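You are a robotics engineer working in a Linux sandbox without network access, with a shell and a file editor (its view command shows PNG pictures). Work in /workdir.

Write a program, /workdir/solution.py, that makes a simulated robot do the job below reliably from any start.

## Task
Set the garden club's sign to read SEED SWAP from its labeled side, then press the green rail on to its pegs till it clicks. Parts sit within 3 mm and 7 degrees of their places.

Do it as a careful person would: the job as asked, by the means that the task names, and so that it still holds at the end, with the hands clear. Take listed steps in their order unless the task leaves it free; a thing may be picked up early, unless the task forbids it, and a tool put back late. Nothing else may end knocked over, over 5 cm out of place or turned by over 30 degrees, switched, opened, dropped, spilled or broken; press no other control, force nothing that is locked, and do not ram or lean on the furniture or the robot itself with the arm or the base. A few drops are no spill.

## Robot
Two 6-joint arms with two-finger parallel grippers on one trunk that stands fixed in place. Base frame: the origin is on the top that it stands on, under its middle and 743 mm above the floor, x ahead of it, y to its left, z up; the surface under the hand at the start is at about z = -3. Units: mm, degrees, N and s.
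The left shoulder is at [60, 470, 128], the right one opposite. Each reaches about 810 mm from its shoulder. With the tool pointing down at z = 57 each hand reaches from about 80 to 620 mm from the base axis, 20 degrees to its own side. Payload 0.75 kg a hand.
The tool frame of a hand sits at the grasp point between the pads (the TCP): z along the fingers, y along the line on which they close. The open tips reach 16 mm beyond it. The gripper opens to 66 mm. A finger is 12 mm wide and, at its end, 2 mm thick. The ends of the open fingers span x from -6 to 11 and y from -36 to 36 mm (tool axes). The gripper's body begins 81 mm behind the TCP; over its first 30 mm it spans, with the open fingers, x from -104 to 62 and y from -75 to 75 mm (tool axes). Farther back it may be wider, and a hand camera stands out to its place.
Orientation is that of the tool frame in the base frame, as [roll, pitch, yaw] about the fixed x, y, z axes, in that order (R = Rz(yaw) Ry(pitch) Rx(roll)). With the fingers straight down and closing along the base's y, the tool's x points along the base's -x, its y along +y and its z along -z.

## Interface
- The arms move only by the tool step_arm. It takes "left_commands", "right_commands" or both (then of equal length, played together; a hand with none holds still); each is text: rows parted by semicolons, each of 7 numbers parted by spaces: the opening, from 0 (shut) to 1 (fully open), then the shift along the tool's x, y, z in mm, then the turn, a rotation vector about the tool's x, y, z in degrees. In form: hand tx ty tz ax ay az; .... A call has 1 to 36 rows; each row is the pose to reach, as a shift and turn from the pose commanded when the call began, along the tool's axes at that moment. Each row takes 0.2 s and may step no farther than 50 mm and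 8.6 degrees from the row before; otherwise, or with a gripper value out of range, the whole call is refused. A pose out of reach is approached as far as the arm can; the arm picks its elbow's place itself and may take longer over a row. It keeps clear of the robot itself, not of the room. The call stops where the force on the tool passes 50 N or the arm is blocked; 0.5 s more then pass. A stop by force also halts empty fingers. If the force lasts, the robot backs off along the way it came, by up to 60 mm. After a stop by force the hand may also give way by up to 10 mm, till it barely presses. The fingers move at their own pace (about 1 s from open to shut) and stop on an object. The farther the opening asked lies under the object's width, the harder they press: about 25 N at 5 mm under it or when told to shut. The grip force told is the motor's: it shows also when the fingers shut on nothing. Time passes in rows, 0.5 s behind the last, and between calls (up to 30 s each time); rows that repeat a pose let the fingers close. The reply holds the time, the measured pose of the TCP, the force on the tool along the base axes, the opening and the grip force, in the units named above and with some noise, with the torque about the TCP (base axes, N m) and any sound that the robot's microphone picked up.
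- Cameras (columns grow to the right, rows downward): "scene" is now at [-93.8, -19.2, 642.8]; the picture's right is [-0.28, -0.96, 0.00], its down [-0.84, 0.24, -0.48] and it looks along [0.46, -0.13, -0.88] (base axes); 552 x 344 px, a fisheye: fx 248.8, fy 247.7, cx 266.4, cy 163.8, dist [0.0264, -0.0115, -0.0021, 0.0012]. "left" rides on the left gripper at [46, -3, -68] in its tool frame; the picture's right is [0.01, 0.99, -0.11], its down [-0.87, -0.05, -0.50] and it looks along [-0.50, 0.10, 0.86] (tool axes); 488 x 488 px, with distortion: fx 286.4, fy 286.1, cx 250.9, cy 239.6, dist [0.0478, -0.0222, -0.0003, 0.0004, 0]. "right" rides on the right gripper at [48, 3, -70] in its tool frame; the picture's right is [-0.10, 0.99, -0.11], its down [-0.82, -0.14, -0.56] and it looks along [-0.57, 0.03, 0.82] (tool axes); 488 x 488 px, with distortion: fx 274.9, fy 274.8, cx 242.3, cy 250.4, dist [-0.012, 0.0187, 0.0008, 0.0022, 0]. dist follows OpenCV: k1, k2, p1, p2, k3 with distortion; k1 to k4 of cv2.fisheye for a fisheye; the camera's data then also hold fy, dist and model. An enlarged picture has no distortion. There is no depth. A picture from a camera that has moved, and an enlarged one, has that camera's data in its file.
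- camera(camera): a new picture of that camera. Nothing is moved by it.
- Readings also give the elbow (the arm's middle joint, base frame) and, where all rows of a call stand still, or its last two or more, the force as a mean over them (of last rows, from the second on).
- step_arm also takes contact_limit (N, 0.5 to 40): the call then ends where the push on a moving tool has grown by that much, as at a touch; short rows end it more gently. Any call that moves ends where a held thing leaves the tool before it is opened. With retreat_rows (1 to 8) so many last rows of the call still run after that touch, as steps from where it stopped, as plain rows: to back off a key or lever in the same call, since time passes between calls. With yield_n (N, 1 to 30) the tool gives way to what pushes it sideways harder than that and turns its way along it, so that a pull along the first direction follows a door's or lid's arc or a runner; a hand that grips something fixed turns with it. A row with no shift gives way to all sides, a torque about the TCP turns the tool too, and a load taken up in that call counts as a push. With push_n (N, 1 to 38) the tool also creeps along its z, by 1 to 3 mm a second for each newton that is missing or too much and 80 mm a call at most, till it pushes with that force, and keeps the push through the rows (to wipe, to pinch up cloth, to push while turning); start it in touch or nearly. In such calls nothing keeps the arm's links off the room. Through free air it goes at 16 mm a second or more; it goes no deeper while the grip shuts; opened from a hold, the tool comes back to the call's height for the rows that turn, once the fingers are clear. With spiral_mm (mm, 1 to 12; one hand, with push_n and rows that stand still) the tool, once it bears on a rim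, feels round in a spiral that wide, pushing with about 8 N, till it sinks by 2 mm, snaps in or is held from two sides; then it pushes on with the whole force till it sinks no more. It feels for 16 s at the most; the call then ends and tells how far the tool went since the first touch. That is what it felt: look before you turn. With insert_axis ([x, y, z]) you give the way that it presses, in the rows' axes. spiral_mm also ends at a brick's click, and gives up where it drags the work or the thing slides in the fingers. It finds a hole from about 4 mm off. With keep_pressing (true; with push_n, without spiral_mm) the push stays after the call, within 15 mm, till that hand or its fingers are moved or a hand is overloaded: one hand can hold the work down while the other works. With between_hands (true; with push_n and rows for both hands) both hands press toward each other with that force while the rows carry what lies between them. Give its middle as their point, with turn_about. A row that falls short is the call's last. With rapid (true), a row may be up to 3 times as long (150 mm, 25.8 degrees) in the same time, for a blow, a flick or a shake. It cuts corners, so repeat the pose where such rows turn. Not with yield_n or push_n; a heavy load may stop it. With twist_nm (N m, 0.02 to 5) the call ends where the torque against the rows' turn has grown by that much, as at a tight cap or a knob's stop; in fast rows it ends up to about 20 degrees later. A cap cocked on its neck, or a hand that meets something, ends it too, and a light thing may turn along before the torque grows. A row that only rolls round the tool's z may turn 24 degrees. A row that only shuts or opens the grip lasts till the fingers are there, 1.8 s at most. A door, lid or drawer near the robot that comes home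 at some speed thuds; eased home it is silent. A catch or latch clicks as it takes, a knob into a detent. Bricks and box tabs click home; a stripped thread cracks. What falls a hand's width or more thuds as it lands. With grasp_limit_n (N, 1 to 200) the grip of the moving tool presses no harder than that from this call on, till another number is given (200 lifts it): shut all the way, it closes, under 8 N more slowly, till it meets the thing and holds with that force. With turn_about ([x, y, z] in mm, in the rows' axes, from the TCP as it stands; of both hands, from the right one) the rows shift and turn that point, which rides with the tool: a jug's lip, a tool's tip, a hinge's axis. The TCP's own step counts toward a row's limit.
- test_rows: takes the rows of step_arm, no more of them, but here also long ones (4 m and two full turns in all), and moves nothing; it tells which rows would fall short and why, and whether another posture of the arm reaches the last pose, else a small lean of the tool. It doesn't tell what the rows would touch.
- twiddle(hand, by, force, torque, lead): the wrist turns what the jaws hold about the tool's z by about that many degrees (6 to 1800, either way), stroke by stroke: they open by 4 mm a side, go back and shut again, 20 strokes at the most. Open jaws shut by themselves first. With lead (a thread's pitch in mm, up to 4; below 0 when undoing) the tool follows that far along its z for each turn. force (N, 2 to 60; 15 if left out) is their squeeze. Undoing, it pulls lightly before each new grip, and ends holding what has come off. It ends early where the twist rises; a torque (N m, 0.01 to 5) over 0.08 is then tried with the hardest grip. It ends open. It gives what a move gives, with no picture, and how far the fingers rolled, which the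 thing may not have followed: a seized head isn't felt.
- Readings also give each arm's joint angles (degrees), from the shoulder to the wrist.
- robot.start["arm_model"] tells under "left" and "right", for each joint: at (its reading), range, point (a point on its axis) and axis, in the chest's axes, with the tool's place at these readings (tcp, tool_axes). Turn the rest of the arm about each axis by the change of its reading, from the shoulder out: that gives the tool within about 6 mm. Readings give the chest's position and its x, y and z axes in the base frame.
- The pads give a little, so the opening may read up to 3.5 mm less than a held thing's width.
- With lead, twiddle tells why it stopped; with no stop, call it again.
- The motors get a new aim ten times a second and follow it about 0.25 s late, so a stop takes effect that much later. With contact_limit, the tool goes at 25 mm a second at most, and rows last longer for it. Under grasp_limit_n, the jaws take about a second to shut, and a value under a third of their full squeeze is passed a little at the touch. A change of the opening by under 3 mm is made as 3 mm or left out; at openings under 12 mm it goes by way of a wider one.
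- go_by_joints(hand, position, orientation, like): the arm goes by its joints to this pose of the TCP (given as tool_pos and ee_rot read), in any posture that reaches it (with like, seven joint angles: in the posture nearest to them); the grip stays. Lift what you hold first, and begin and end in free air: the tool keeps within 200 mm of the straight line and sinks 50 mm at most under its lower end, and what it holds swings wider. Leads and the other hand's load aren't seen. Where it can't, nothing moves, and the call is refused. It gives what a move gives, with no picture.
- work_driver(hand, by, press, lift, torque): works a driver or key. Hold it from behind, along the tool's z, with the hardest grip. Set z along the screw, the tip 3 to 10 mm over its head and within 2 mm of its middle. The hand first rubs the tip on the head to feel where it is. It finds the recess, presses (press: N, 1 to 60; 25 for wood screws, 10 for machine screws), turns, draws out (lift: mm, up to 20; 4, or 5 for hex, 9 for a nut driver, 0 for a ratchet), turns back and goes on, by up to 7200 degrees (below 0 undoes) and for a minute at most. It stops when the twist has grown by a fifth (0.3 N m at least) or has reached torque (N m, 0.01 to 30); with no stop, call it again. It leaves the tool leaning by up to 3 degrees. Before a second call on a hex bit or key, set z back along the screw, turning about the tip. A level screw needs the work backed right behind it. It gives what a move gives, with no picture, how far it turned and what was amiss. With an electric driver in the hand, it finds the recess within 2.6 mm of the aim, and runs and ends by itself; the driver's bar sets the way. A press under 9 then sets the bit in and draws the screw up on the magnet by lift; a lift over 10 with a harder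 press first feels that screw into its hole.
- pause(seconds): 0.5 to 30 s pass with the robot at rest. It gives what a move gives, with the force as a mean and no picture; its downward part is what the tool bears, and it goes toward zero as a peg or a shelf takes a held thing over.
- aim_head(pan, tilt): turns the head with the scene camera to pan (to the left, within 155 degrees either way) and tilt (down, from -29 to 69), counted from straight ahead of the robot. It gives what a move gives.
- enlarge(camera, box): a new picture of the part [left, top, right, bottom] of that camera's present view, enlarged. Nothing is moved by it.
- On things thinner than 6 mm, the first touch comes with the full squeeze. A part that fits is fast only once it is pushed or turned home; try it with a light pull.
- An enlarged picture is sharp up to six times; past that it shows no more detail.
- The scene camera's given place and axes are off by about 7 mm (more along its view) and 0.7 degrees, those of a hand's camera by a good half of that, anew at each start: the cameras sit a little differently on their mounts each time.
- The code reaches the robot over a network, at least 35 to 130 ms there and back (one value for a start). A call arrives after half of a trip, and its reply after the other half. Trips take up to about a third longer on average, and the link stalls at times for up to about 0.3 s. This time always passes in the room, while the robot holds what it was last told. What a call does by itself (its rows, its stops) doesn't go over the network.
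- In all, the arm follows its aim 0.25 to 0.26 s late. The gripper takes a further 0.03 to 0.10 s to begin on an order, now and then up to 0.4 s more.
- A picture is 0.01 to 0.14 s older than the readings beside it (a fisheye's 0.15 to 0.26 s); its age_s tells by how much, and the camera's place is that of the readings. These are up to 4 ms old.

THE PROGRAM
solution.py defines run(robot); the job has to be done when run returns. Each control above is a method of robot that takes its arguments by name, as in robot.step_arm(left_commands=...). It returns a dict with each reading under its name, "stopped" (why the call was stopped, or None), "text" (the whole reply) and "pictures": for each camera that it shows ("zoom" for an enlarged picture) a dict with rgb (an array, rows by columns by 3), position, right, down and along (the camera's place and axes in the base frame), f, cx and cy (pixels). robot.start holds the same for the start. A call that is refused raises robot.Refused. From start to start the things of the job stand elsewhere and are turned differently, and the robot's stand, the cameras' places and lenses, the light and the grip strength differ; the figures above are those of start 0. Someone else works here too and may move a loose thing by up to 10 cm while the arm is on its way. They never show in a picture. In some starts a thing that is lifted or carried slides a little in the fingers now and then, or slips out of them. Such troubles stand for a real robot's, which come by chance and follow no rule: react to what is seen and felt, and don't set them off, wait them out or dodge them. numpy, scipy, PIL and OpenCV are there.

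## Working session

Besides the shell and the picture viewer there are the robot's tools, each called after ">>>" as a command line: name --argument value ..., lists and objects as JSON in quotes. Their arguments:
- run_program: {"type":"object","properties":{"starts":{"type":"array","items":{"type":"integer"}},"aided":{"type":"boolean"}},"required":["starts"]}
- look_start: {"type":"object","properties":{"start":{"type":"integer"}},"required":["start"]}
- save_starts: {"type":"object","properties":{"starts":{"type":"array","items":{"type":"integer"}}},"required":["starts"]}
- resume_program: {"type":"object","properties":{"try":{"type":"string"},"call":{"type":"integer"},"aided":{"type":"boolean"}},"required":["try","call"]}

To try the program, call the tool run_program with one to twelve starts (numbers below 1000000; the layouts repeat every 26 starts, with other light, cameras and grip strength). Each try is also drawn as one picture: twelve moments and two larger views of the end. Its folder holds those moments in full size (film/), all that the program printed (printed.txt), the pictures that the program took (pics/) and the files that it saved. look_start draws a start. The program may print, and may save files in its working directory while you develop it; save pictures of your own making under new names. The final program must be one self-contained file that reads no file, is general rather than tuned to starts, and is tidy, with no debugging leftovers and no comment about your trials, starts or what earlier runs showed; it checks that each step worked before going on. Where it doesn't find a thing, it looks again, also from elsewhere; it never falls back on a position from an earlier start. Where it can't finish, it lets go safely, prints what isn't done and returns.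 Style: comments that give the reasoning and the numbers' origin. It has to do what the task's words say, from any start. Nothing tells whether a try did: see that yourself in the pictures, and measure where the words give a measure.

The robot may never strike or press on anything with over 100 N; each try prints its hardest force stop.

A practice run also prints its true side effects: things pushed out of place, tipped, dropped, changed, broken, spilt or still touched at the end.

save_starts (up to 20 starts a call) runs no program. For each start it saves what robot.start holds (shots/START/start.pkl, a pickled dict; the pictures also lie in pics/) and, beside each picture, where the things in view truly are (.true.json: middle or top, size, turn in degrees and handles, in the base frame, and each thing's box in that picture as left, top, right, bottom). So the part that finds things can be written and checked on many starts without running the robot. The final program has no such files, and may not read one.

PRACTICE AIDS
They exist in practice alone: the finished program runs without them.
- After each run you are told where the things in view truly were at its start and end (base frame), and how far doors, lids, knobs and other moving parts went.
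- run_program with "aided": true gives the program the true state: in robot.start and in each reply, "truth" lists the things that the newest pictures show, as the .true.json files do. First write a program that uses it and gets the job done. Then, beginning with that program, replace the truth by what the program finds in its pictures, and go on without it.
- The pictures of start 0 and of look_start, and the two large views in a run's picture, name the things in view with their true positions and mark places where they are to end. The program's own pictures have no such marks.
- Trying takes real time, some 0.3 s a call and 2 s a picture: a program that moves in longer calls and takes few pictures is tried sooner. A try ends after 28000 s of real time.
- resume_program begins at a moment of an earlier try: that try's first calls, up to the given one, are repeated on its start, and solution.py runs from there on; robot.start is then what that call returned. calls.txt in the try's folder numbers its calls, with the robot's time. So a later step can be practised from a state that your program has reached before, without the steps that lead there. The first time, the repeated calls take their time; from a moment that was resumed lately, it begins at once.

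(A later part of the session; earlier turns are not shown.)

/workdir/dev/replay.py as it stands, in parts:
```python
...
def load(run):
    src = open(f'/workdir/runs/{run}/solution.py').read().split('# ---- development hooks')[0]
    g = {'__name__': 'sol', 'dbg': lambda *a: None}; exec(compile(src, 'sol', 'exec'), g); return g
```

```bash
cd /workdir && cat src/40_arm.py; cat dev/hooks.py dev/hooks2.py
```

```text
# ------------------------------------------------------------------ the arms
OPEN = 66.0
JOINTS = [0, 1, 3, 4, 5, 6]      # the third of the seven readings is a dummy
# Outline of an open finger as its own camera sees it, in the tool frame with y
# counted from the pad: rear edge, tip and front edge.
FINGER_EDGES = (((-7.3, 0, -20), (-1.1, 0, 17.4)), ((-1.1, 0, 17.4), (9, 0, 17.3)), ((9.3, 2, 16), (18.1, 12.7, -20)))
# Two hulls, a little too large, round the blade and the root of a finger.
FINGER_HULLS = (((-2.5, -0.5, 18.5), (10, -0.5, 18.5), (10, 3, 18.5),
                 (-15, 0.5, -55), (25, 0.5, -45), (25, 23, -45), (-15, 23, -55)),
                ((31, 4, -47), (31, 45, -47), (-15, 1, -47), (-15, 45, -47),
                 (31, 4, -62), (31, 45, -62), (-15, 1, -66)))
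PAD = np.array([4.0, 0.0, 0.0])      # middle of the pads in the tool frame
TIP = PAD + [0, 0, 17]
STICTION = np.array([0.2, 0.7, 0.45, 0.42, 0.45, 0.3])     # a joint breaks loose once its aim is this far off
STRAIGHTEST = 22.0    # a straighter elbow would add only 7 mm to the reach
TRAVEL_Z = 175.0      # with the tool this high, a tile in it passes 25 mm over the pegs


def pointing_down(yaw, lean=0.0):
    """The tool's turn with the fingers down and its camera on the side that
    `yaw` points to. With a lean the fingers slant away from the camera."""
    return pose(turn=(0, 0, yaw)) @ pose(turn=(180, 0, 0)) @ pose(turn=(0, -lean, 0))


class Arm:
    """One arm. Poses given to it are true ones, in the World's frame."""

    def __init__(self, robot, name):
        self.robot, self.name = robot, name
        self.side = 1 if name == "left" else -1
        start = robot.start
        model = start["arm_model"][name]
        chest = pose(start["chest position"])
        chest[:3, :3] = np.array(start["chest axes"]).T
        self.model_angles = np.array(model["at"])[JOINTS]
        self.limits = np.array(model["range"])[JOINTS]
        self.pivots = apply(chest, np.array(model["point"])[JOINTS])
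        self.axes = np.array(model["axis"])[JOINTS] @ chest[:3, :3].T
        self.axes /= norm(self.axes)[:, None]
        self.model_tool = pose(apply(chest, model["tcp"]))
        self.model_tool[:3, :3] = Rotation.from_matrix(chest[:3, :3] @ np.array(model["tool_axes"]).T).as_matrix()

        self.reply = start
        self.angles = self.model_angles.copy()      # where the motors are
        self.aim = self.angles.copy()               # where they were last sent
        self.forget()
        self.drift = np.zeros(6)      # each call shifts the aims by a little more or less than it was told
        self.opening = OPEN
        self.held = None
        self.at_grasp = None      # pose, bend and offset
        self.heard_click = False
        self.lens = start["pictures"][name]
        self.hand = Frame(self.forward(self.angles)[0])
        self.pads = Frame(pose(PAD), self.hand)      # what is held rides on this, and slides with it
        self.eye = Frame(inv(self.hand.local) @ camera_pose(self.lens), self.hand)
        self.calibrated = self.calibrate()

    @property
    def pose(self):
        return self.hand.local

    @property
    def width(self):
        return self.reply[self.name + "_gripper_width"]

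    @property
    def force(self):
        return np.array(self.reply[self.name + "_wrist_force"])

    def forward(self, angles):
        """The tool's pose, and its shift and turn per degree of each joint."""
        T, axes, pivots = np.eye(4), [], []
        for axis, pivot, angle in zip(self.axes, self.pivots, angles - self.model_angles):
            axes.append(T[:3, :3] @ axis)
            pivots.append(apply(T, pivot))
            turn = pose(turn=axis * angle)
            turn[:3, 3] = pivot - turn[:3, :3] @ pivot
            T = T @ turn
        T = T @ self.model_tool
        return T, np.hstack([np.radians(np.cross(axes, T[:3, 3] - pivots)), axes]).T

    def solve(self, goal, seed=None):
        """Joint angles for a pose, or None if it is out of reach. For one that
        is a little too far, the elbow stays bent and the tool leans instead."""
        if seed is None:      # elbow up, the shoulder and the last joint turned roughly right
            def bearing(T):
                return np.degrees(np.arctan2(*(T[:3, 3] - self.pivots[0])[1::-1]))
            swing = bearing(goal) - bearing(self.model_tool)
            roll = self.model_angles[5] + self.side * (yaw_of(goal) - yaw_of(self.model_tool) - swing)
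            angles = self.solve(goal, np.array([self.model_angles[0] - self.side * swing, 10, 85, 0, 85, roll]))
            return None if angles is None else (angles + 180) % 360 - 180
        angles = seed.astype(float)
        for _ in range(30):
            T, J = self.forward(angles)
            error = gap(T, goal)
            step = np.linalg.lstsq(J, error, rcond=None)[0]
            if angles[2] + step[2] < STRAIGHTEST:
                elbow = np.eye(6)[2]
                step = elbow * (STRAIGHTEST - angles[2])
                step += np.linalg.lstsq(J * (1 - elbow), error - J @ step, rcond=None)[0]
            if np.abs(step).max() < 0.001:
                return angles if norm(error) < 10 else None
            angles = angles + step / max(1.0, np.abs(step).max() / 20)
        return None

    def reaches(self, goal):
        """Whether a pose leaves every joint room for corrections and keeps
        the wrist and the elbow away from their straight positions."""
        angles = self.solve(displaced(goal, -self.offset))
        if angles is None:
            return False
        room = np.minimum(angles - self.limits[:, 0], self.limits[:, 1] - angles)
        return bool(np.all(room > [5, 5, 33, 100, 6, 9]) and angles[4] > 20)

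    def within_reach(self, goal):
        """That pose, or one drawn towards the shoulder or pushed from it till the arm reaches it."""
        inwards = (self.pivots[0] - goal[:3, 3]) * [1, 1, 0]
        for distance in sorted(range(-60, 150, 10), key=abs):
            drawn = pose(inwards / norm(inwards) * distance) @ goal
            if self.reaches(drawn):
                return drawn
        return goal

    def forget(self):
        """Begins anew with what pictures show beyond the readings: the bend (true joint
        angles less the motors'), and the offset (a shift and turn along the base axes)."""
        self.bend, self.offset = np.zeros(6), np.zeros(6)
        self.doubt = np.diag(np.square([2.5] * 6 + [8, 8, 8, 0.5, 0.5, 0.5]))
        self.angles_seen = self.angles

    def true_pose(self, angles):
        return displaced(self.forward(angles + self.bend)[0], self.offset)

    def motor_angles(self, goal, near=None):
        angles = self.solve(displaced(goal, -self.offset), None if near is None else near + self.bend)
        if angles is None:
            raise Trouble(f"a place is out of the {self.name} arm's reach")
        return np.clip(angles - self.bend, self.limits[:, 0] + 1, self.limits[:, 1] - 1)

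    def seen_at(self, seen):
        """Takes over a pose found in a picture. A Kalman filter shares the
        difference out between bend and offset, which change as the arm travels."""
        change = np.square([0.2] * 6 + [2, 2, 2, 0.3, 0.3, 0.3])
        self.doubt = self.doubt + np.diag(change) * (0.2 + norm(self.angles - self.angles_seen) / 50)
        self.angles_seen = self.angles
        J = np.c_[self.forward(self.angles + self.bend)[1], np.eye(6)]
        gain = self.doubt @ J.T @ np.linalg.inv(J @ self.doubt @ J.T)
        self.doubt = self.doubt - gain @ J @ self.doubt
        self.bend = self.bend + gain[:6] @ gap(self.true_pose(self.angles), seen)
        self.offset = gap(self.forward(self.angles + self.bend)[0], seen)
        self.hand.local = seen

    def read(self, reply):
        self.reply = reply
        self.angles = np.array(reply[self.name + "_joint angles"])[JOINTS]
        self.hand.local = self.true_pose(self.angles)
        sounds = " ".join(line for line in reply["text"].splitlines() if line.startswith("heard"))
        self.heard_click |= "snap" in sounds or "click" in sounds

    def rows(self, aims):
        """The rows of step_arm for a list of joint aims."""
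        origin = inv(self.forward(self.aim)[0])
        rows = [[self.opening / OPEN, *twist(origin @ self.forward(aim)[0])] for aim in aims]
        return "; ".join(" ".join(f"{v:.3f}" for v in row) for row in rows)

    def send(self, aims):
        for first in range(0, len(aims), 36):
            part = aims[first:first + 36]
            self.read(self.robot.step_arm(**{self.name + "_commands": self.rows(part)}))
            self.aim = part[-1]
            if self.reply["stopped"]:
                self.aim = self.angles
                raise Trouble(f"the {self.name} arm was stopped: {self.reply['stopped']}")

    def aim_for(self, angles, way=0):
        """The aims that bring the joints to these angles counting up (way 1) or
        down (-1), or that hold them there without strain (0). The degrees are
        from free moves; the shoulder's grow with the hand's distance from it."""
        out = norm((self.forward(angles)[0][:3, 3] - self.pivots[0])[:2])
        sag = np.array([0, out / 410 - 0.1, 0.5, 0, 0, 0])
        friction = np.array([0.12, out / 750 + 0.1, 0.45, 0.12, 0.15, 0.12])
        return angles + self.drift - sag + way * friction

    def learn_drift(self, goal):
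        """Under half of a miss is put down to drift: the rest is chance."""
        self.drift = np.clip(self.drift + 0.4 * np.clip(goal - self.angles, -0.6, 0.6), -1.5, 1.5)

    def run(self, path, free=True):
        """Follows a path of joint angles; `free` tells that it ends without touching anything."""
        ways = np.clip(np.diff([self.angles, *path], axis=0) / 0.03, -1, 1)
        aims = [self.aim_for(angles, way) for angles, way in zip(path, ways)]
        self.send(aims + [aims[-1], self.aim_for(path[-1])])
        if free:
            self.learn_drift(path[-1])

    def move(self, goal, step=20.0, free=True):
        """Goes the straight way to a pose, `step` mm a row at most."""
        start = self.true_pose(self.angles)
        way = gap(start, goal)
        count = int(max(norm(way[:3]) / step, norm(way[3:]) / 6)) + 1
        path = [self.angles]
        for share in np.arange(1, count + 1) / count:
            path.append(self.motor_angles(displaced(start, share * way), path[-1]))
        self.run(path[1:], free)

    def swing(self, goal):
        """Goes to a pose in free air by the joints, so that the wrist turns
        the way round that it can. Such a path bulges upwards, never down."""
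        stops = np.array([self.angles] * 2 + [self.motor_angles(goal)] * 2)
        if abs(np.diff(stops[:, 5] - stops[:, 0])[1]) > 45:
            # The gripper's body sweeps 130 mm round the tool. At 68 degrees
            # of the first joint the tool is 230 mm from the head's mast.
            stops[1:3, 0] = np.minimum(stops[1:3, 0], 68)
        path = []
        for a, b in zip(stops, stops[1:]):
            poses = [self.true_pose(angles) for angles in np.linspace(a, b, 5)]
            ways = np.array([gap(A, B) for A, B in zip(poses, poses[1:])])
            count = int(np.ceil(4 * max(norm(ways[:, :3]).max() / 32, norm(ways[:, 3:]).max() / 6.5) - 1e-3))
            path += list(np.linspace(a, b, count + 1)[1:])
        self.run(path or [self.angles])

    def small_step(self, point, way, joints, kept):
        """The angles at which a point that rides with the tool has gone the
        `kept` parts of a way (a shift and a turn), by these joints alone."""
        J = self.forward(self.angles + self.bend)[1]
        J[:3] += np.radians(np.cross(J[3:].T, point - self.pose[:3, 3])).T
        goal = self.angles.copy()
        goal[joints] += np.linalg.solve(J[np.ix_(kept, joints)], way[kept])
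        return goal

    def nudge(self, point, way):
        """Shifts a point sideways by a few millimetres, and turns it about the
        vertical. Shoulder and elbow have the most friction and stay still; the
        tool tilts by 0.3 degrees a millimetre instead. A dying wiggle breaks
        the other joints loose and lands them within about 0.1 degree."""
        goal = self.small_step(point, way, [0, 4, 5], [0, 1, 5])
        wiggle = STICTION * np.clip((goal - self.angles) / 0.08, -1, 1)
        self.send([self.aim_for(goal) + share * wiggle for share in (1.6, -1, 0.5, 0)])
        self.learn_drift(goal)

    def lift(self, point, height):
        """Moves a point slowly up or down by up to 20 mm; the elbow stays still."""
        goal = self.small_step(point, np.r_[height * UP, 0, 0, 0], [0, 1, 4, 5], [0, 1, 2, 5])
        self.run(np.linspace(self.angles, goal, int(abs(height) / 3) + 2)[1:], free=False)

    def rub(self, way):
        """Goes a short way in a dying spiral, from 5 mm out in four turns, so
        that a thing that bears on the rim of its hole passes over that and drops in."""
        path = [self.angles]
        for share in np.linspace(1, 0, 33):
            circle = 5 * share * np.array([np.cos(8 * np.pi * share), np.sin(8 * np.pi * share), 0, 0, 0, 0])
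            path.append(self.motor_angles(displaced(self.pose, way + circle), path[-1]))
        self.run(path[1:], free=False)

    def grip(self, opening):
        rows = 2 + int(abs(opening - self.width) / 15)     # the fingers take 1 s for their whole way
        self.opening = opening
        self.send([self.aim] * rows)

    def feels(self, thing):
        """Whether the opening suits a thing; the pads give by up to 3.5 mm."""
        return -4 < self.width - thing.dims[1] * thing.size < 3

    def grasp(self, thing):
        self.grip(0.0)
        if not self.feels(thing):
            width = self.width
            self.grip(min(width + 25, OPEN))
            raise Trouble(f"the fingers shut to {width} mm and not on the {thing.name}")
        self.held, self.at_grasp = thing, (self.pose, self.bend, self.offset)
        self.pads.local = pose(PAD)
        thing.attach(self.pads)
        # The fingers have drawn it to their middle and laid it flat on the pads.
        normal = thing.local[:3, 1] * np.sign(thing.local[1, 1])
        thing.local = pose(turn=np.degrees(np.cross(normal, [0, 1, 0]))) @ thing.local
        thing.local[1, 3] = 0

    def holding(self, goal):
        """The tool's pose with which the held thing has that pose."""
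        return goal @ inv(self.held.world) @ self.pose

    def release(self):
        """Takes the strain off first, so that the hand doesn't spring."""
        self.send([self.aim_for(self.angles)])
        self.held.attach(None)
        self.held = None
        self.grip(min(self.width + 23, OPEN))

    def rise(self):
        """Goes up to where it can travel; the first 45 mm clear what is between the fingers."""
        height = TRAVEL_Z - self.pose[2, 3]
        if height > 45 and not self.reaches(raised(self.pose, height)):
            self.move(raised(self.pose, 45), 12)
        if height > 10:
            self.move(self.within_reach(raised(self.pose, TRAVEL_Z - self.pose[2, 3])), 15)

    @property
    def rest(self):
        """In front of its shoulder, where it hides nothing and leaves room for the other arm."""
        return pose([290, 500 * self.side, 260]) @ pointing_down(180)

    def go_to_rest(self):
        """This call takes a pose in the base frame, so afterwards the aims are known exactly."""
        turn = Rotation.from_matrix(self.rest[:3, :3]).as_euler("xyz", degrees=True)
        aim = self.solve(self.rest)
        self.read(self.robot.go_by_joints(hand=self.name, position=self.rest[:3, 3].tolist(),
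                                          orientation=turn.tolist(), like=np.insert(aim, 2, 0).tolist()))
        self.aim, self.drift = aim, np.zeros(6)

    def park(self):
        if norm(gap(self.pose, self.rest)) > 40:
            self.rise()
            self.swing(self.rest)
            self.go_to_rest()

    def picture(self):
        height, width = self.lens["rgb"].shape[:2]
        return self.robot.enlarge(camera=self.name, box=[0, 0, width, height])["pictures"]["zoom"]

    def calibrate(self):
        """Finds where the camera truly sits, from the outline of the open fingers."""
        fingers = Frame(parent=self.hand)
        for side in (-1, 1):
            for edge in FINGER_EDGES:
                ends = (np.array(edge) + [0, self.width / 2, 0]) * [1, side, 1]
                fingers.add_edge(*ends[::-side], rim=True)
        view, given, results = View(self.picture(), self.eye), self.eye.local, []
        for shift in np.vstack([np.zeros(3), np.diag([4, 4, 7]), -np.diag([4, 4, 7])]):
            self.eye.local = given @ pose(shift)
            fit = Fit([view], [fingers], {self.eye: [4, 4, 6, 0.3, 0.3, 0.3]}, (24, 12, 6, 3))
            results.append((fit.support()[0], self.eye.local))
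        share, found = max(results, key=lambda result: result[0])
        self.eye.local = found if share > 0.75 else given
        return share > 0.75

    def view(self, points=None):
        """A picture, enlarged round some points if given, with the fingers masked."""
        picture = self.picture() if points is None else enlarged(
            self.robot, self.name, self.lens, apply(inv(self.eye.world), points), 25)
        view = View(picture, self.eye)
        near = 1 if self.eye.local[1, 3] > 0 else -1
        for side in (-near, near):
            if self.held and side == near:      # the held thing's top shows in front of the far finger
                x, y, z = self.held.dims
                view.mark([self.held.point(a * min(x / 2 + 6, 25), b * (y / 2 + 1), z)
                           for a in (-1, 1) for b in (-1, 1)], 1)
            for hull in FINGER_HULLS:
                view.mark(apply(self.pose, (np.array(hull) + [0, self.width / 2, 0]) * [1, side, 1]), 0)
        return view




# ---- development hooks (not part of the final program)
import pickle as _pk, copy as _cp, time as _tm, traceback as _tb
np.set_printoptions(precision=2, suppress=True, linewidth=200)
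_LOG = []; _N = [0, 0]; _TR = {}
def _draw(m, z=1.5):
    im=cv2.resize(m.view.rgb[...,::-1].clip(0,255).astype(np.uint8),None,fx=z,fy=z,interpolation=cv2.INTER_CUBIC)
    cs,_=cv2.findContours((cv2.resize(m.view.clear,None,fx=z,fy=z)>0.5).astype(np.uint8),cv2.RETR_LIST,cv2.CHAIN_APPROX_SIMPLE); cv2.drawContours(im,cs,-1,(255,128,0),1)
    uv=m.view.project(m.points())[0]; e=m.misses()
    for p,f,o,x in zip(uv,m.found,m.outline,e):
        if not (o or f): continue
        c=((0,255,0) if abs(x)<0.6 else (0,255,255) if abs(x)<1.5 else (255,0,255)) if f else (0,0,255)
        cv2.circle(im,tuple(int(round(k)) for k in np.clip(((p+.5)*z-.5)*16,-1e6,1e6)),14,c,-1,cv2.LINE_AA,4)
    return im
_view_init = View.__init__
def _vi(self, picture, frame):
    _view_init(self, picture, frame); self.picture = picture; self.call = _N[0]
View.__init__ = _vi
def _state(f, frames):
    return dict(cls=type(f).__name__, local=f.local.copy(), size=f.size, parent=None if f.parent is None else frames.index(f.parent), stand=getattr(f,'is_stand',None))
_fit_init = Fit.__init__
def _fi(self, views, bodies, free, *a, **k):
    _fit_init(self, views, bodies, free, *a, **k)
    frames = list(bodies)
    for f in list(bodies) + [v.frame for v in views] + list(free):
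        while f is not None:
            if f not in frames: frames.append(f)
            f = f.parent
    _LOG.append(('fit', _N[0], dict(frames=[_state(f, frames) for f in frames], n=len(bodies), free={frames.index(f): v for f, v in free.items()},
        views=[(v.call, frames.index(v.frame), np.packbits(v.clear > 0)) for v in views], support=self.support())))
    self._ims = [(m.view.call, _draw(m)) for m in self.matches]
    for c, im in self._ims: cv2.imwrite(f'fit_{c:03d}.jpg', im, [1, 85])
Fit.__init__ = _fi
class _Robot:
    def __init__(s, r): s._r = r; s.start = r.start; s.Refused = r.Refused
    def __getattr__(s, n):
        def call(**k):
            r = getattr(s._r, n)(**k); _N[0] += 1
            keep = dict(r); keep['pictures'] = {c: dict(p, rgb=cv2.imencode('.png', p['rgb'])[1]) for c, p in r.get('pictures', {}).items()}
            _LOG.append((n, _N[0], k, keep))
            for t in r.get('truth', []): _TR[t['name']] = t
            if r.get('stopped'): print('  [%d] STOPPED' % _N[0], r['stopped'])
            for l in r['text'].split('\n'):
                if n in ('step_arm', 'pause', 'go_by_joints') and not l.startswith(('time', 'left_', 'right_', 'chest', 'head', 'left joints', 'right joints')): print('  [%d] >>' % _N[0], l)
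            return r
        return call
def dbg(*a): print('[%d]' % _N[0], *[' '.join(str(x).split()).replace('[ ','[').replace('. ',' ').replace(' ]',']') for x in a])
_run = run
def run(robot):
    _LOG.append(('start', 0, {}, robot.start)); t0 = _tm.process_time()
    try: _run(_Robot(robot))
    except Exception as e: print('CRASH', repr(e), [(f.name, f.lineno) for f in _tb.extract_tb(e.__traceback__)])
    finally:
        _pk.dump(_LOG, open('log.pkl', 'wb')); print('cpu %.0f s' % (_tm.process_time() - t0) + ' ' * 2500 + '.')
_look = look
def look(world, arm, anchor, *a, **k):
    T0 = arm.pose; L = {b: inv(arm.pose) @ b.world for b in ([arm.held] if arm.held else [])}; n = len(_LOG)
    try: fit = _look(world, arm, anchor, *a, **k)
    except Trouble as e:
        dbg('LOOK FAILED', e, [round(float(e[2]['support'][0]), 2) for e in _LOG[n:] if e[0] == 'fit']); raise
    _LOG.append(('look', -_N[0], dict(arm=arm.name, angles=arm.angles.copy(), before=T0, after=arm.pose, anchor=world.bodies.index(anchor))))
    for c, im in fit._ims: cv2.imwrite(f'fit_{c:03d}.jpg', im, [1, 85])
    dbg('    look', arm.name[0], gap(T0, arm.pose).round(1), '%.2f %d' % fit.support(*world.family(anchor)), 'x%d' % sum(e[0] == 'fit' for e in _LOG[n:]),
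        *['%s %.2f %d' % (twist(inv(L[b]) @ inv(arm.pose) @ b.world).round(1), *fit.support(b)) for b in L])
    return fit
# truth watch: report things that move on their own
_LAST = {}
_getattr = _Robot.__getattr__
def _ga(s, n):
    f = _getattr(s, n)
    def call(**k):
        r = f(**k)
        for t in r.get('truth', []):
            if 'tile' in t['name'] and t['tilt'] > 8 and _N[0] > _LAST.get('tilt', 0) + 30: _LAST['tilt'] = _N[0]; dbg('TRUTH TILTED', t['name'], t['centre'], t['tilt'])
            if 'tile' in t['name'] or (t['name'] == 'top rail' and t['centre'][2] > 14): continue
            key = t['name'] + (str(t['centre'][1] > 0) if 'holder' in t['name'] else '')
            v = np.array([*t['centre'], t['yaw']])
            if key in _LAST and np.abs(v - _LAST[key]).max() > 4: dbg('TRUTH MOVED', key, _LAST[key], v); _LAST[key] = v
            _LAST.setdefault(key, v)
        return r
    return call
_Robot.__getattr__ = _ga
def _true_rail():
    if 'top rail' not in _TR or 'sign stand' not in _TR: return ''
    r, st = _TR['top rail'], _TR['sign stand']; s = st['size'][0] / 420
    a = np.radians(st['yaw']); d = np.array(r['centre']) - st['centre']; x, y = d[0] * np.cos(a) + d[1] * np.sin(a), d[1] * np.cos(a) - d[0] * np.sin(a)
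    dy = np.radians((r['yaw'] - st['yaw'] + 90) % 180 - 90) * 197
    return 'true x %.1f y %.1f %.1f z %.1f slope %.1f stand %s' % (x, y - dy, y + dy, r['centre'][2] - 9 * s - (st['centre'][2] - st['size'][2] / 2) - 82.2 * s, (np.diff(r['foot_top_z'])[0] - 18 * s) / 2, st['centre'][:2] + [st['yaw']])
_lar = look_at_rail
def look_at_rail(world, arm, **k):
    T0 = arm.pose; _lar(world, arm, **k)
    if k: dbg('jump', gap(T0, arm.pose).round(1))
    dbg('     ', _true_rail())
```

```bash
cd /workdir && python3 -c "
from PIL import Image
ims=[Image.open('runs/025_start263/pics/%s_zoom.png'%n) for n in ('016','017','023','024','051','052')]
print([i.size for i in ims])
W=Image.new('RGB',(1500,1000))
for k,i in enumerate(ims):
    i.thumbnail((500,500)); W.paste(i,(500*(k//2),500*(k%2)))
W.save('tmp/m263.png')"; cat dev/replay.py | head -60
```

```text
[(488, 488), (488, 488), (488, 488), (488, 488), (488, 488), (488, 488)]
"""replay.py run : replays a log against that run's own solution.py; gives world, arms via hooks"""
import sys, pickle, cv2, numpy as np, os
class Done(BaseException): pass
class Fake:
    class Refused(Exception): pass
    def __init__(s, run, stop=None):
        log = pickle.load(open(f'/workdir/runs/{run}/log.pkl','rb'))
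        s.start = log[0][3]; s.calls = [e for e in log[1:] if e[0] not in ('fit','look')]; s.n = 0; s.stop = stop
    def reply(s, k):
        r = dict(s.calls[k][3]); r['pictures'] = {c: dict(p, rgb=cv2.imdecode(p['rgb'], 1)) for c, p in r['pictures'].items()}
        return r
    def __getattr__(s, name):
        if name.startswith('__'): raise AttributeError(name)
        def call(**k):
            if s.n >= len(s.calls) or s.n == s.stop: raise Done()
            assert s.calls[s.n][0] == name, (s.n, name, s.calls[s.n][0])
            s.n += 1
            return s.reply(s.n - 1)
        return call
def load(run):
    src = open(f'/workdir/runs/{run}/solution.py').read().split('# ---- development hooks')[0]
    g = {'__name__': 'sol', 'dbg': lambda *a: None}; exec(compile(src, 'sol', 'exec'), g); return g
```

View /workdir/tmp/m263.png

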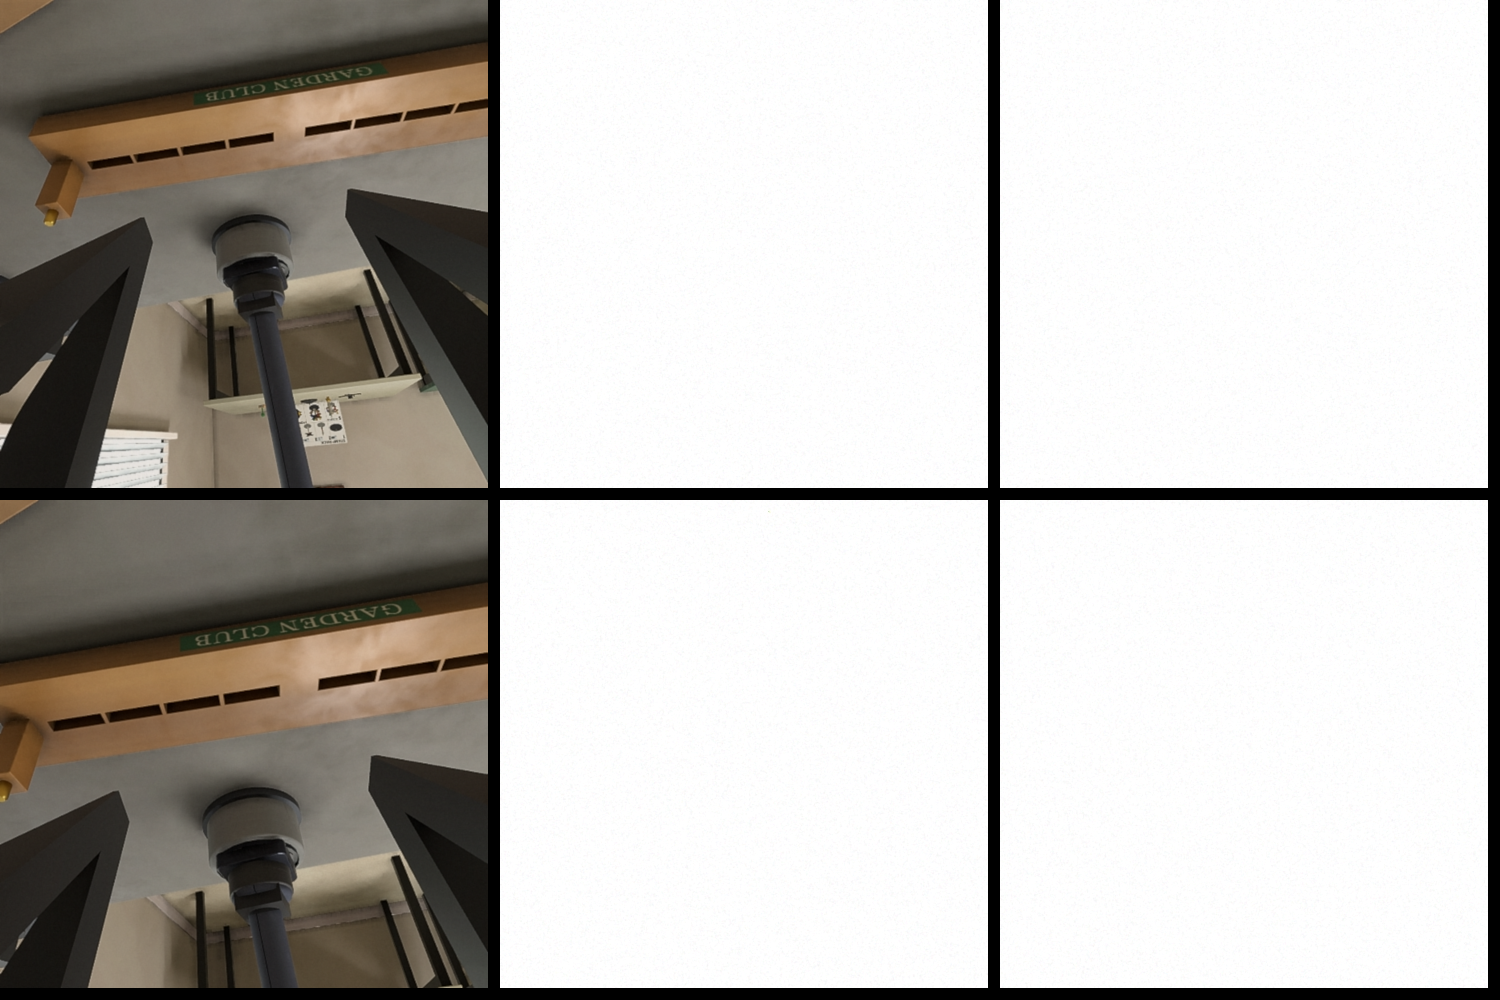

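```bash
cd /workdir && python3 - <<'E'
from PIL import Image
import glob,json,numpy as np
for f in sorted(glob.glob('runs/025_start263/pics/*.png'))[:40]:
    a=np.array(Image.open(f)); j=json.load(open(f[:-4]+'.json'))
    print(f[-13:],a.shape,round(a.mean(),1),round(a.std(),1),a.min(),j.get('position'))
print(json.load(open('runs/025_start263/pics/000_left.json')))
print(json.load(open('runs/025_start263/pics/001_zoom.json')))
print(json.load(open('runs/025_start263/pics/000_right.json')))
ims=[Image.open('runs/025_start263/pics/%s.png'%n) for n in ('000_left','000_right','001_zoom','002_zoom','004_zoom','000_scene')]
W=Image.new('RGB',(1500,1000))
for k,i in enumerate(ims):
    i.thumbnail((500,500)); W.paste(i,(500*(k//2),500*(k%2)))
W.save('tmp/m263b.png')
E
```

```text
/000_left.png (488, 488, 3) 253.9 1.6 242 [292.7, 90.7, 278.5]
000_right.png (488, 488, 3) 97.2 38.6 0 [268.2, -264.4, 370.8]
000_scene.png (344, 552, 3) 90.5 44.0 0 [-101.6, -8.0, 634.6]
/001_zoom.png (488, 488, 3) 253.9 1.6 241 [292.7, 90.7, 278.5]
/002_zoom.png (488, 488, 3) 80.7 31.5 0 [268.2, -264.4, 370.8]
/004_zoom.png (488, 488, 3) 253.9 1.6 241 [244.0, 500.8, 323.3]
008_scene.png (344, 552, 3) 88.5 35.8 0 [-89.2, 0.1, 644.6]
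/009_zoom.png (552, 552, 3) 117.2 35.8 0 [-89.2, 0.1, 644.6]
/010_zoom.png (552, 552, 3) 106.1 30.7 0 [-89.2, 0.1, 644.6]
/011_zoom.png (552, 552, 3) 113.1 33.5 0 [-89.2, 0.1, 644.6]
/012_zoom.png (552, 552, 3) 101.5 28.1 0 [-89.2, 0.1, 644.6]
/013_zoom.png (552, 552, 3) 113.4 33.3 0 [-89.2, 0.1, 644.6]
/016_zoom.png (488, 488, 3) 89.0 48.8 0 [332.0, -76.7, 228.3]
/017_zoom.png (488, 488, 3) 84.3 42.9 0 [332.0, -76.7, 228.3]
/023_zoom.png (488, 488, 3) 253.9 1.6 243 [476.1, 139.6, 224.1]
/024_zoom.png (488, 488, 3) 253.9 1.6 202 [476.1, 139.6, 224.1]
/028_zoom.png (552, 552, 3) 117.6 36.2 0 [-89.2, 0.1, 644.6]
/029_zoom.png (552, 552, 3) 106.1 30.7 0 [-89.2, 0.1, 644.6]
/030_zoom.png (552, 552, 3) 113.1 33.5 0 [-89.2, 0.1, 644.6]
/031_zoom.png (552, 552, 3) 101.5 28.1 0 [-89.2, 0.1, 644.6]
/032_zoom.png (552, 552, 3) 113.4 33.3 0 [-89.2, 0.1, 644.6]
/034_zoom.png (488, 488, 3) 253.9 1.6 243 [241.3, 501.1, 325.8]
/037_zoom.png (552, 552, 3) 117.6 36.2 0 [-89.2, 0.1, 644.6]
/038_zoom.png (552, 552, 3) 106.1 30.7 0 [-89.2, 0.1, 644.6]
/039_zoom.png (552, 552, 3) 113.1 33.5 0 [-89.2, 0.1, 644.6]
/040_zoom.png (552, 552, 3) 101.5 28.1 0 [-89.2, 0.1, 644.6]
/041_zoom.png (552, 552, 3) 113.4 33.3 0 [-89.2, 0.1, 644.6]
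/044_zoom.png (488, 488, 3) 96.7 50.5 0 [313.9, -167.4, 228.0]
/045_zoom.png (488, 488, 3) 89.8 44.1 0 [313.9, -167.4, 228.0]
/051_zoom.png (488, 488, 3) 253.9 1.6 243 [477.3, 139.2, 223.5]
/052_zoom.png (488, 488, 3) 253.9 1.6 242 [477.3, 139.2, 223.5]
/056_zoom.png (552, 552, 3) 117.6 36.2 0 [-89.2, 0.1, 644.6]
/057_zoom.png (552, 552, 3) 106.1 30.7 0 [-89.2, 0.1, 644.6]
/058_zoom.png (552, 552, 3) 113.1 33.5 0 [-89.2, 0.1, 644.6]
/059_zoom.png (552, 552, 3) 101.5 28.1 0 [-89.2, 0.1, 644.6]
/060_zoom.png (552, 552, 3) 113.4 33.3 0 [-89.2, 0.1, 644.6]
/062_zoom.png (488, 488, 3) 253.9 1.6 242 [242.3, 501.1, 324.8]
/065_zoom.png (552, 552, 3) 117.5 36.2 0 [-89.2, 0.1, 644.6]
/066_zoom.png (552, 552, 3) 106.2 30.7 0 [-89.2, 0.1, 644.6]
/067_zoom.png (552, 552, 3) 113.1 33.5 0 [-89.2, 0.1, 644.6]
{'position': [292.7, 90.7, 278.5], 'right': [-0.0777, 0.9937, -0.0808], 'down': [0.8623, 0.1077, 0.4949], 'along': [0.5005, -0.0312, -0.8652], 'f': 288.3, 'cx': 246.6, 'cy': 244.6, 'fy': 288.4, 'dist': [0.0461, -0.0021, 0.001, -0.0002, 0], 'model': 'radial', 'age_s': 0.051}
{'position': [292.7, 90.7, 278.5], 'right': [-0.0777, 0.9937, -0.0808], 'down': [0.8623, 0.1077, 0.4949], 'along': [0.5005, -0.0312, -0.8652], 'f': 297.1, 'cx': 246.2, 'cy': 245.0, 'age_s': 0.041}
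{'position': [268.2, -264.4, 370.8], 'right': [0.1386, 0.9902, 0.0166], 'down': [0.8424, -0.1267, 0.5238], 'along': [0.5208, -0.0586, -0.8516], 'f': 284.3, 'cx': 233.9, 'cy': 239.8, 'fy': 284.8, 'dist': [0.0509, -0.0213, -0.0015, 0.0005, 0], 'model': 'radial', 'age_s': 0.031}
```

View /workdir/tmp/m263b.png

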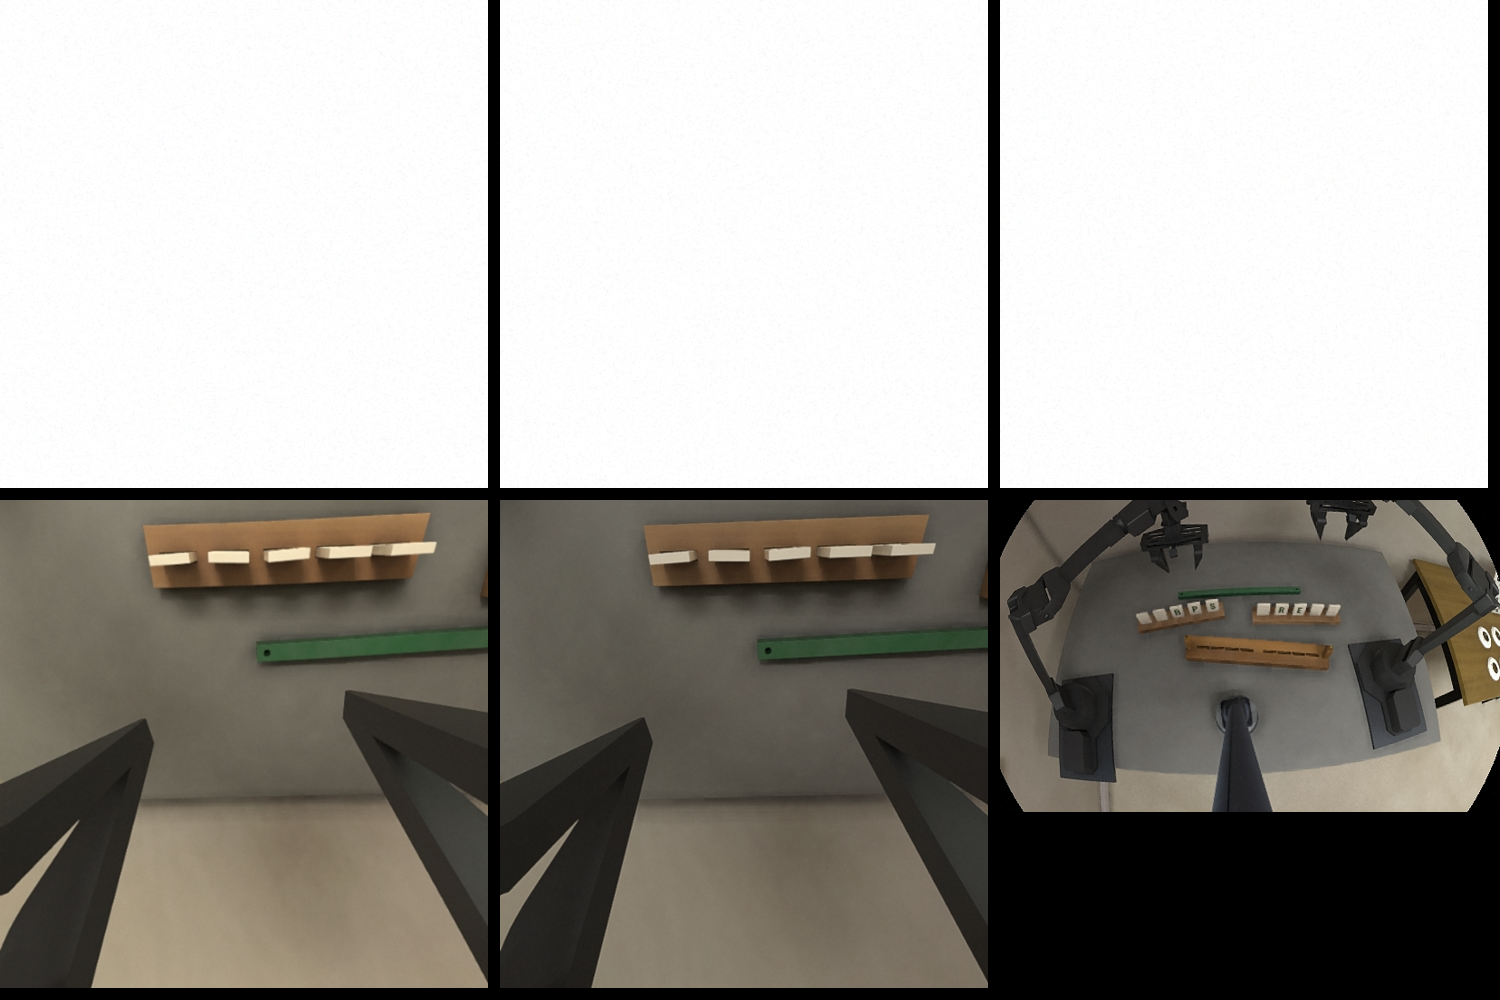

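```bash
cd /workdir && cat > dev/blank.py <<'E'
from PIL import Image
import glob,re,numpy as np
seen={}
for f in glob.glob('shots/*/pics/000_*.png')+glob.glob('runs/*/pics/000_*.png'):
    m=re.search(r'(?:shots/|start)(\d+)[^/]*/pics/000_(left|right|scene)\.png',f)
    if m and (int(m[1]),m[2]) not in seen:
        a=np.array(Image.open(f).convert('RGB')); seen[int(m[1]),m[2]]=(a.mean(),a.std(),(a.min(2)>245).mean())
print(len({k[0] for k in seen}),'starts')
for k,v in sorted(seen.items(),key=lambda kv:kv[1][1])[:6]: print('low std',k,np.round(v,2))
for k,v in sorted(seen.items(),key=lambda kv:-kv[1][2])[:6]: print('white',k,np.round(v,2))
for k,v in sorted(seen.items(),key=lambda kv:kv[1][0])[:4]: print('dark',k,np.round(v,2))
E
python3 dev/blank.py
```

```text
82 starts
low std (263, 'left') [253.94   1.58   1.  ]
low std (9, 'right') [67.22 28.39  0.  ]
low std (81, 'scene') [54.2 30.9  0. ]
low std (31, 'left') [70.41 31.52  0.  ]
low std (10, 'left') [71.82 31.77  0.  ]
low std (60, 'left') [88.05 31.94  0.  ]
white (263, 'left') [253.94   1.58   1.  ]
white (80, 'scene') [1.3997e+02 6.7630e+01 5.0000e-02]
white (67, 'right') [1.1668e+02 5.5610e+01 2.0000e-02]
white (41, 'scene') [1.3026e+02 6.0370e+01 2.0000e-02]
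white (78, 'right') [1.296e+02 6.062e+01 1.000e-02]
white (52, 'scene') [1.2121e+02 5.9150e+01 1.0000e-02]
dark (81, 'scene') [54.2 30.9  0. ]
dark (9, 'right') [67.22 28.39  0.  ]
dark (31, 'left') [70.41 31.52  0.  ]
dark (10, 'left') [71.82 31.77  0.  ]
```

>>> save_starts --starts '[263,300,301,302,303,304,305,306,307,308,309,310,311,312,313,314,315,316,317,318]'

```text
shots/263: start.pkl, pics/000_scene.true.json, pics/000_right.true.json, pics/000_left.true.json
shots/300: start.pkl, pics/000_scene.true.json, pics/000_right.true.json, pics/000_left.true.json
shots/301: start.pkl, pics/000_scene.true.json, pics/000_right.true.json, pics/000_left.true.json
shots/302: start.pkl, pics/000_scene.true.json, pics/000_right.true.json, pics/000_left.true.json
shots/303: start.pkl, pics/000_scene.true.json, pics/000_right.true.json, pics/000_left.true.json
shots/304: start.pkl, pics/000_scene.true.json, pics/000_right.true.json, pics/000_left.true.json
shots/305: start.pkl, pics/000_scene.true.json, pics/000_right.true.json, pics/000_left.true.json
shots/306: start.pkl, pics/000_scene.true.json, pics/000_right.true.json, pics/000_left.true.json
shots/307: start.pkl, pics/000_scene.true.json, pics/000_right.true.json, pics/000_left.true.json
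shots/308: start.pkl, pics/000_scene.true.json, pics/000_right.true.json, pics/000_left.true.json
shots/309: start.pkl, pics/000_scene.true.json, pics/000_right.true.json, pics/000_left.true.json
shots/310: start.pkl, pics/000_scene.true.json, pics/000_right.true.json, pics/000_left.true.json
shots/311: start.pkl, pics/000_scene.true.json, pics/000_right.true.json, pics/000_left.true.json
shots/312: start.pkl, pics/000_scene.true.json, pics/000_right.true.json, pics/000_left.true.json
shots/313: start.pkl, pics/000_scene.true.json, pics/000_right.true.json, pics/000_left.true.json
shots/314: start.pkl, pics/000_scene.true.json, pics/000_right.true.json, pics/000_left.true.json
shots/315: start.pkl, pics/000_scene.true.json, pics/000_right.true.json, pics/000_left.true.json
shots/316: start.pkl, pics/000_scene.true.json, pics/000_right.true.json, pics/000_left.true.json
shots/317: start.pkl, pics/000_scene.true.json, pics/000_right.true.json, pics/000_left.true.json
shots/318: start.pkl, pics/000_scene.true.json, pics/000_right.true.json, pics/000_left.true.json
```

>>> save_starts --starts '[320,321,322,323,324,325,326,327,328,329,330,331,332,333,334,335,336,337,338,339]'

```text
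shots/320: start.pkl, pics/000_scene.true.json, pics/000_right.true.json, pics/000_left.true.json
shots/321: start.pkl, pics/000_scene.true.json, pics/000_right.true.json, pics/000_left.true.json
shots/322: start.pkl, pics/000_scene.true.json, pics/000_right.true.json, pics/000_left.true.json
shots/323: start.pkl, pics/000_scene.true.json, pics/000_right.true.json, pics/000_left.true.json
shots/324: start.pkl, pics/000_scene.true.json, pics/000_right.true.json, pics/000_left.true.json
shots/325: start.pkl, pics/000_scene.true.json, pics/000_right.true.json, pics/000_left.true.json
shots/326: start.pkl, pics/000_scene.true.json, pics/000_right.true.json, pics/000_left.true.json
shots/327: start.pkl, pics/000_scene.true.json, pics/000_right.true.json, pics/000_left.true.json
shots/328: start.pkl, pics/000_scene.true.json, pics/000_right.true.json, pics/000_left.true.json
shots/329: start.pkl, pics/000_scene.true.json, pics/000_right.true.json, pics/000_left.true.json
shots/330: start.pkl, pics/000_scene.true.json, pics/000_right.true.json, pics/000_left.true.json
shots/331: start.pkl, pics/000_scene.true.json, pics/000_right.true.json, pics/000_left.true.json
shots/332: start.pkl, pics/000_scene.true.json, pics/000_right.true.json, pics/000_left.true.json
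shots/333: start.pkl, pics/000_scene.true.json, pics/000_right.true.json, pics/000_left.true.json
shots/334: start.pkl, pics/000_scene.true.json, pics/000_right.true.json, pics/000_left.true.json
shots/335: start.pkl, pics/000_scene.true.json, pics/000_right.true.json, pics/000_left.true.json
shots/336: start.pkl, pics/000_scene.true.json, pics/000_right.true.json, pics/000_left.true.json
shots/337: start.pkl, pics/000_scene.true.json, pics/000_right.true.json, pics/000_left.true.json
shots/338: start.pkl, pics/000_scene.true.json, pics/000_right.true.json, pics/000_left.true.json
shots/339: start.pkl, pics/000_scene.true.json, pics/000_right.true.json, pics/000_left.true.json
```

>>> save_starts --starts '[340,341,342,343,344,345,346,347,348,349,350,351,352,353,354,355,356,357,358,359]'

```text
shots/340: start.pkl, pics/000_scene.true.json, pics/000_right.true.json, pics/000_left.true.json
shots/341: start.pkl, pics/000_scene.true.json, pics/000_right.true.json, pics/000_left.true.json
shots/342: start.pkl, pics/000_scene.true.json, pics/000_right.true.json, pics/000_left.true.json
shots/343: start.pkl, pics/000_scene.true.json, pics/000_right.true.json, pics/000_left.true.json
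shots/344: start.pkl, pics/000_scene.true.json, pics/000_right.true.json, pics/000_left.true.json
shots/345: start.pkl, pics/000_scene.true.json, pics/000_right.true.json, pics/000_left.true.json
shots/346: start.pkl, pics/000_scene.true.json, pics/000_right.true.json, pics/000_left.true.json
shots/347: start.pkl, pics/000_scene.true.json, pics/000_right.true.json, pics/000_left.true.json
shots/348: start.pkl, pics/000_scene.true.json, pics/000_right.true.json, pics/000_left.true.json
shots/349: start.pkl, pics/000_scene.true.json, pics/000_right.true.json, pics/000_left.true.json
shots/350: start.pkl, pics/000_scene.true.json, pics/000_right.true.json, pics/000_left.true.json
shots/351: start.pkl, pics/000_scene.true.json, pics/000_right.true.json, pics/000_left.true.json
shots/352: start.pkl, pics/000_scene.true.json, pics/000_right.true.json, pics/000_left.true.json
shots/353: start.pkl, pics/000_scene.true.json, pics/000_right.true.json, pics/000_left.true.json
shots/354: start.pkl, pics/000_scene.true.json, pics/000_right.true.json, pics/000_left.true.json
shots/355: start.pkl, pics/000_scene.true.json, pics/000_right.true.json, pics/000_left.true.json
shots/356: start.pkl, pics/000_scene.true.json, pics/000_right.true.json, pics/000_left.true.json
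shots/357: start.pkl, pics/000_scene.true.json, pics/000_right.true.json, pics/000_left.true.json
shots/358: start.pkl, pics/000_scene.true.json, pics/000_right.true.json, pics/000_left.true.json
shots/359: start.pkl, pics/000_scene.true.json, pics/000_right.true.json, pics/000_left.true.json
```

>>> save_starts --starts '[360,361,362,363,364,365,366,367,368,369,370,371,372,373,374,375,376,377,378,379]'

```text
shots/360: start.pkl, pics/000_scene.true.json, pics/000_right.true.json, pics/000_left.true.json
shots/361: start.pkl, pics/000_scene.true.json, pics/000_right.true.json, pics/000_left.true.json
shots/362: start.pkl, pics/000_scene.true.json, pics/000_right.true.json, pics/000_left.true.json
shots/363: start.pkl, pics/000_scene.true.json, pics/000_right.true.json, pics/000_left.true.json
shots/364: start.pkl, pics/000_scene.true.json, pics/000_right.true.json, pics/000_left.true.json
shots/365: start.pkl, pics/000_scene.true.json, pics/000_right.true.json, pics/000_left.true.json
shots/366: start.pkl, pics/000_scene.true.json, pics/000_right.true.json, pics/000_left.true.json
shots/367: start.pkl, pics/000_scene.true.json, pics/000_right.true.json, pics/000_left.true.json
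shots/368: start.pkl, pics/000_scene.true.json, pics/000_right.true.json, pics/000_left.true.json
shots/369: start.pkl, pics/000_scene.true.json, pics/000_right.true.json, pics/000_left.true.json
shots/370: start.pkl, pics/000_scene.true.json, pics/000_right.true.json, pics/000_left.true.json
shots/371: start.pkl, pics/000_scene.true.json, pics/000_right.true.json, pics/000_left.true.json
shots/372: start.pkl, pics/000_scene.true.json, pics/000_right.true.json, pics/000_left.true.json
shots/373: start.pkl, pics/000_scene.true.json, pics/000_right.true.json, pics/000_left.true.json
shots/374: start.pkl, pics/000_scene.true.json, pics/000_right.true.json, pics/000_left.true.json
shots/375: start.pkl, pics/000_scene.true.json, pics/000_right.true.json, pics/000_left.true.json
shots/376: start.pkl, pics/000_scene.true.json, pics/000_right.true.json, pics/000_left.true.json
shots/377: start.pkl, pics/000_scene.true.json, pics/000_right.true.json, pics/000_left.true.json
shots/378: start.pkl, pics/000_scene.true.json, pics/000_right.true.json, pics/000_left.true.json
shots/379: start.pkl, pics/000_scene.true.json, pics/000_right.true.json, pics/000_left.true.json
```

>>> save_starts --starts '[380,381,382,383,384,385,386,387,388,389,390,391,392,393,394,395,396,397,398,399]'

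```text
shots/380: start.pkl, pics/000_scene.true.json, pics/000_right.true.json, pics/000_left.true.json
shots/381: start.pkl, pics/000_scene.true.json, pics/000_right.true.json, pics/000_left.true.json
shots/382: start.pkl, pics/000_scene.true.json, pics/000_right.true.json, pics/000_left.true.json
shots/383: start.pkl, pics/000_scene.true.json, pics/000_right.true.json, pics/000_left.true.json
shots/384: start.pkl, pics/000_scene.true.json, pics/000_right.true.json, pics/000_left.true.json
shots/385: start.pkl, pics/000_scene.true.json, pics/000_right.true.json, pics/000_left.true.json
shots/386: start.pkl, pics/000_scene.true.json, pics/000_right.true.json, pics/000_left.true.json
shots/387: start.pkl, pics/000_scene.true.json, pics/000_right.true.json, pics/000_left.true.json
shots/388: start.pkl, pics/000_scene.true.json, pics/000_right.true.json, pics/000_left.true.json
shots/389: start.pkl, pics/000_scene.true.json, pics/000_right.true.json, pics/000_left.true.json
shots/390: start.pkl, pics/000_scene.true.json, pics/000_right.true.json, pics/000_left.true.json
shots/391: start.pkl, pics/000_scene.true.json, pics/000_right.true.json, pics/000_left.true.json
shots/392: start.pkl, pics/000_scene.true.json, pics/000_right.true.json, pics/000_left.true.json
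shots/393: start.pkl, pics/000_scene.true.json, pics/000_right.true.json, pics/000_left.true.json
shots/394: start.pkl, pics/000_scene.true.json, pics/000_right.true.json, pics/000_left.true.json
shots/395: start.pkl, pics/000_scene.true.json, pics/000_right.true.json, pics/000_left.true.json
shots/396: start.pkl, pics/000_scene.true.json, pics/000_right.true.json, pics/000_left.true.json
shots/397: start.pkl, pics/000_scene.true.json, pics/000_right.true.json, pics/000_left.true.json
shots/398: start.pkl, pics/000_scene.true.json, pics/000_right.true.json, pics/000_left.true.json
shots/399: start.pkl, pics/000_scene.true.json, pics/000_right.true.json, pics/000_left.true.json
```

>>> save_starts --starts '[400,401,402,403,404,405,406,407,408,409,410,411,412,413,414,415,416,417,418,419]'

```text
shots/400: start.pkl, pics/000_scene.true.json, pics/000_right.true.json, pics/000_left.true.json
shots/401: start.pkl, pics/000_scene.true.json, pics/000_right.true.json, pics/000_left.true.json
shots/402: start.pkl, pics/000_scene.true.json, pics/000_right.true.json, pics/000_left.true.json
shots/403: start.pkl, pics/000_scene.true.json, pics/000_right.true.json, pics/000_left.true.json
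shots/404: start.pkl, pics/000_scene.true.json, pics/000_right.true.json, pics/000_left.true.json
shots/405: start.pkl, pics/000_scene.true.json, pics/000_right.true.json, pics/000_left.true.json
shots/406: start.pkl, pics/000_scene.true.json, pics/000_right.true.json, pics/000_left.true.json
shots/407: start.pkl, pics/000_scene.true.json, pics/000_right.true.json, pics/000_left.true.json
shots/408: start.pkl, pics/000_scene.true.json, pics/000_right.true.json, pics/000_left.true.json
shots/409: start.pkl, pics/000_scene.true.json, pics/000_right.true.json, pics/000_left.true.json
shots/410: start.pkl, pics/000_scene.true.json, pics/000_right.true.json, pics/000_left.true.json
shots/411: start.pkl, pics/000_scene.true.json, pics/000_right.true.json, pics/000_left.true.json
shots/412: start.pkl, pics/000_scene.true.json, pics/000_right.true.json, pics/000_left.true.json
shots/413: start.pkl, pics/000_scene.true.json, pics/000_right.true.json, pics/000_left.true.json
shots/414: start.pkl, pics/000_scene.true.json, pics/000_right.true.json, pics/000_left.true.json
shots/415: start.pkl, pics/000_scene.true.json, pics/000_right.true.json, pics/000_left.true.json
shots/416: start.pkl, pics/000_scene.true.json, pics/000_right.true.json, pics/000_left.true.json
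shots/417: start.pkl, pics/000_scene.true.json, pics/000_right.true.json, pics/000_left.true.json
shots/418: start.pkl, pics/000_scene.true.json, pics/000_right.true.json, pics/000_left.true.json
shots/419: start.pkl, pics/000_scene.true.json, pics/000_right.true.json, pics/000_left.true.json
```

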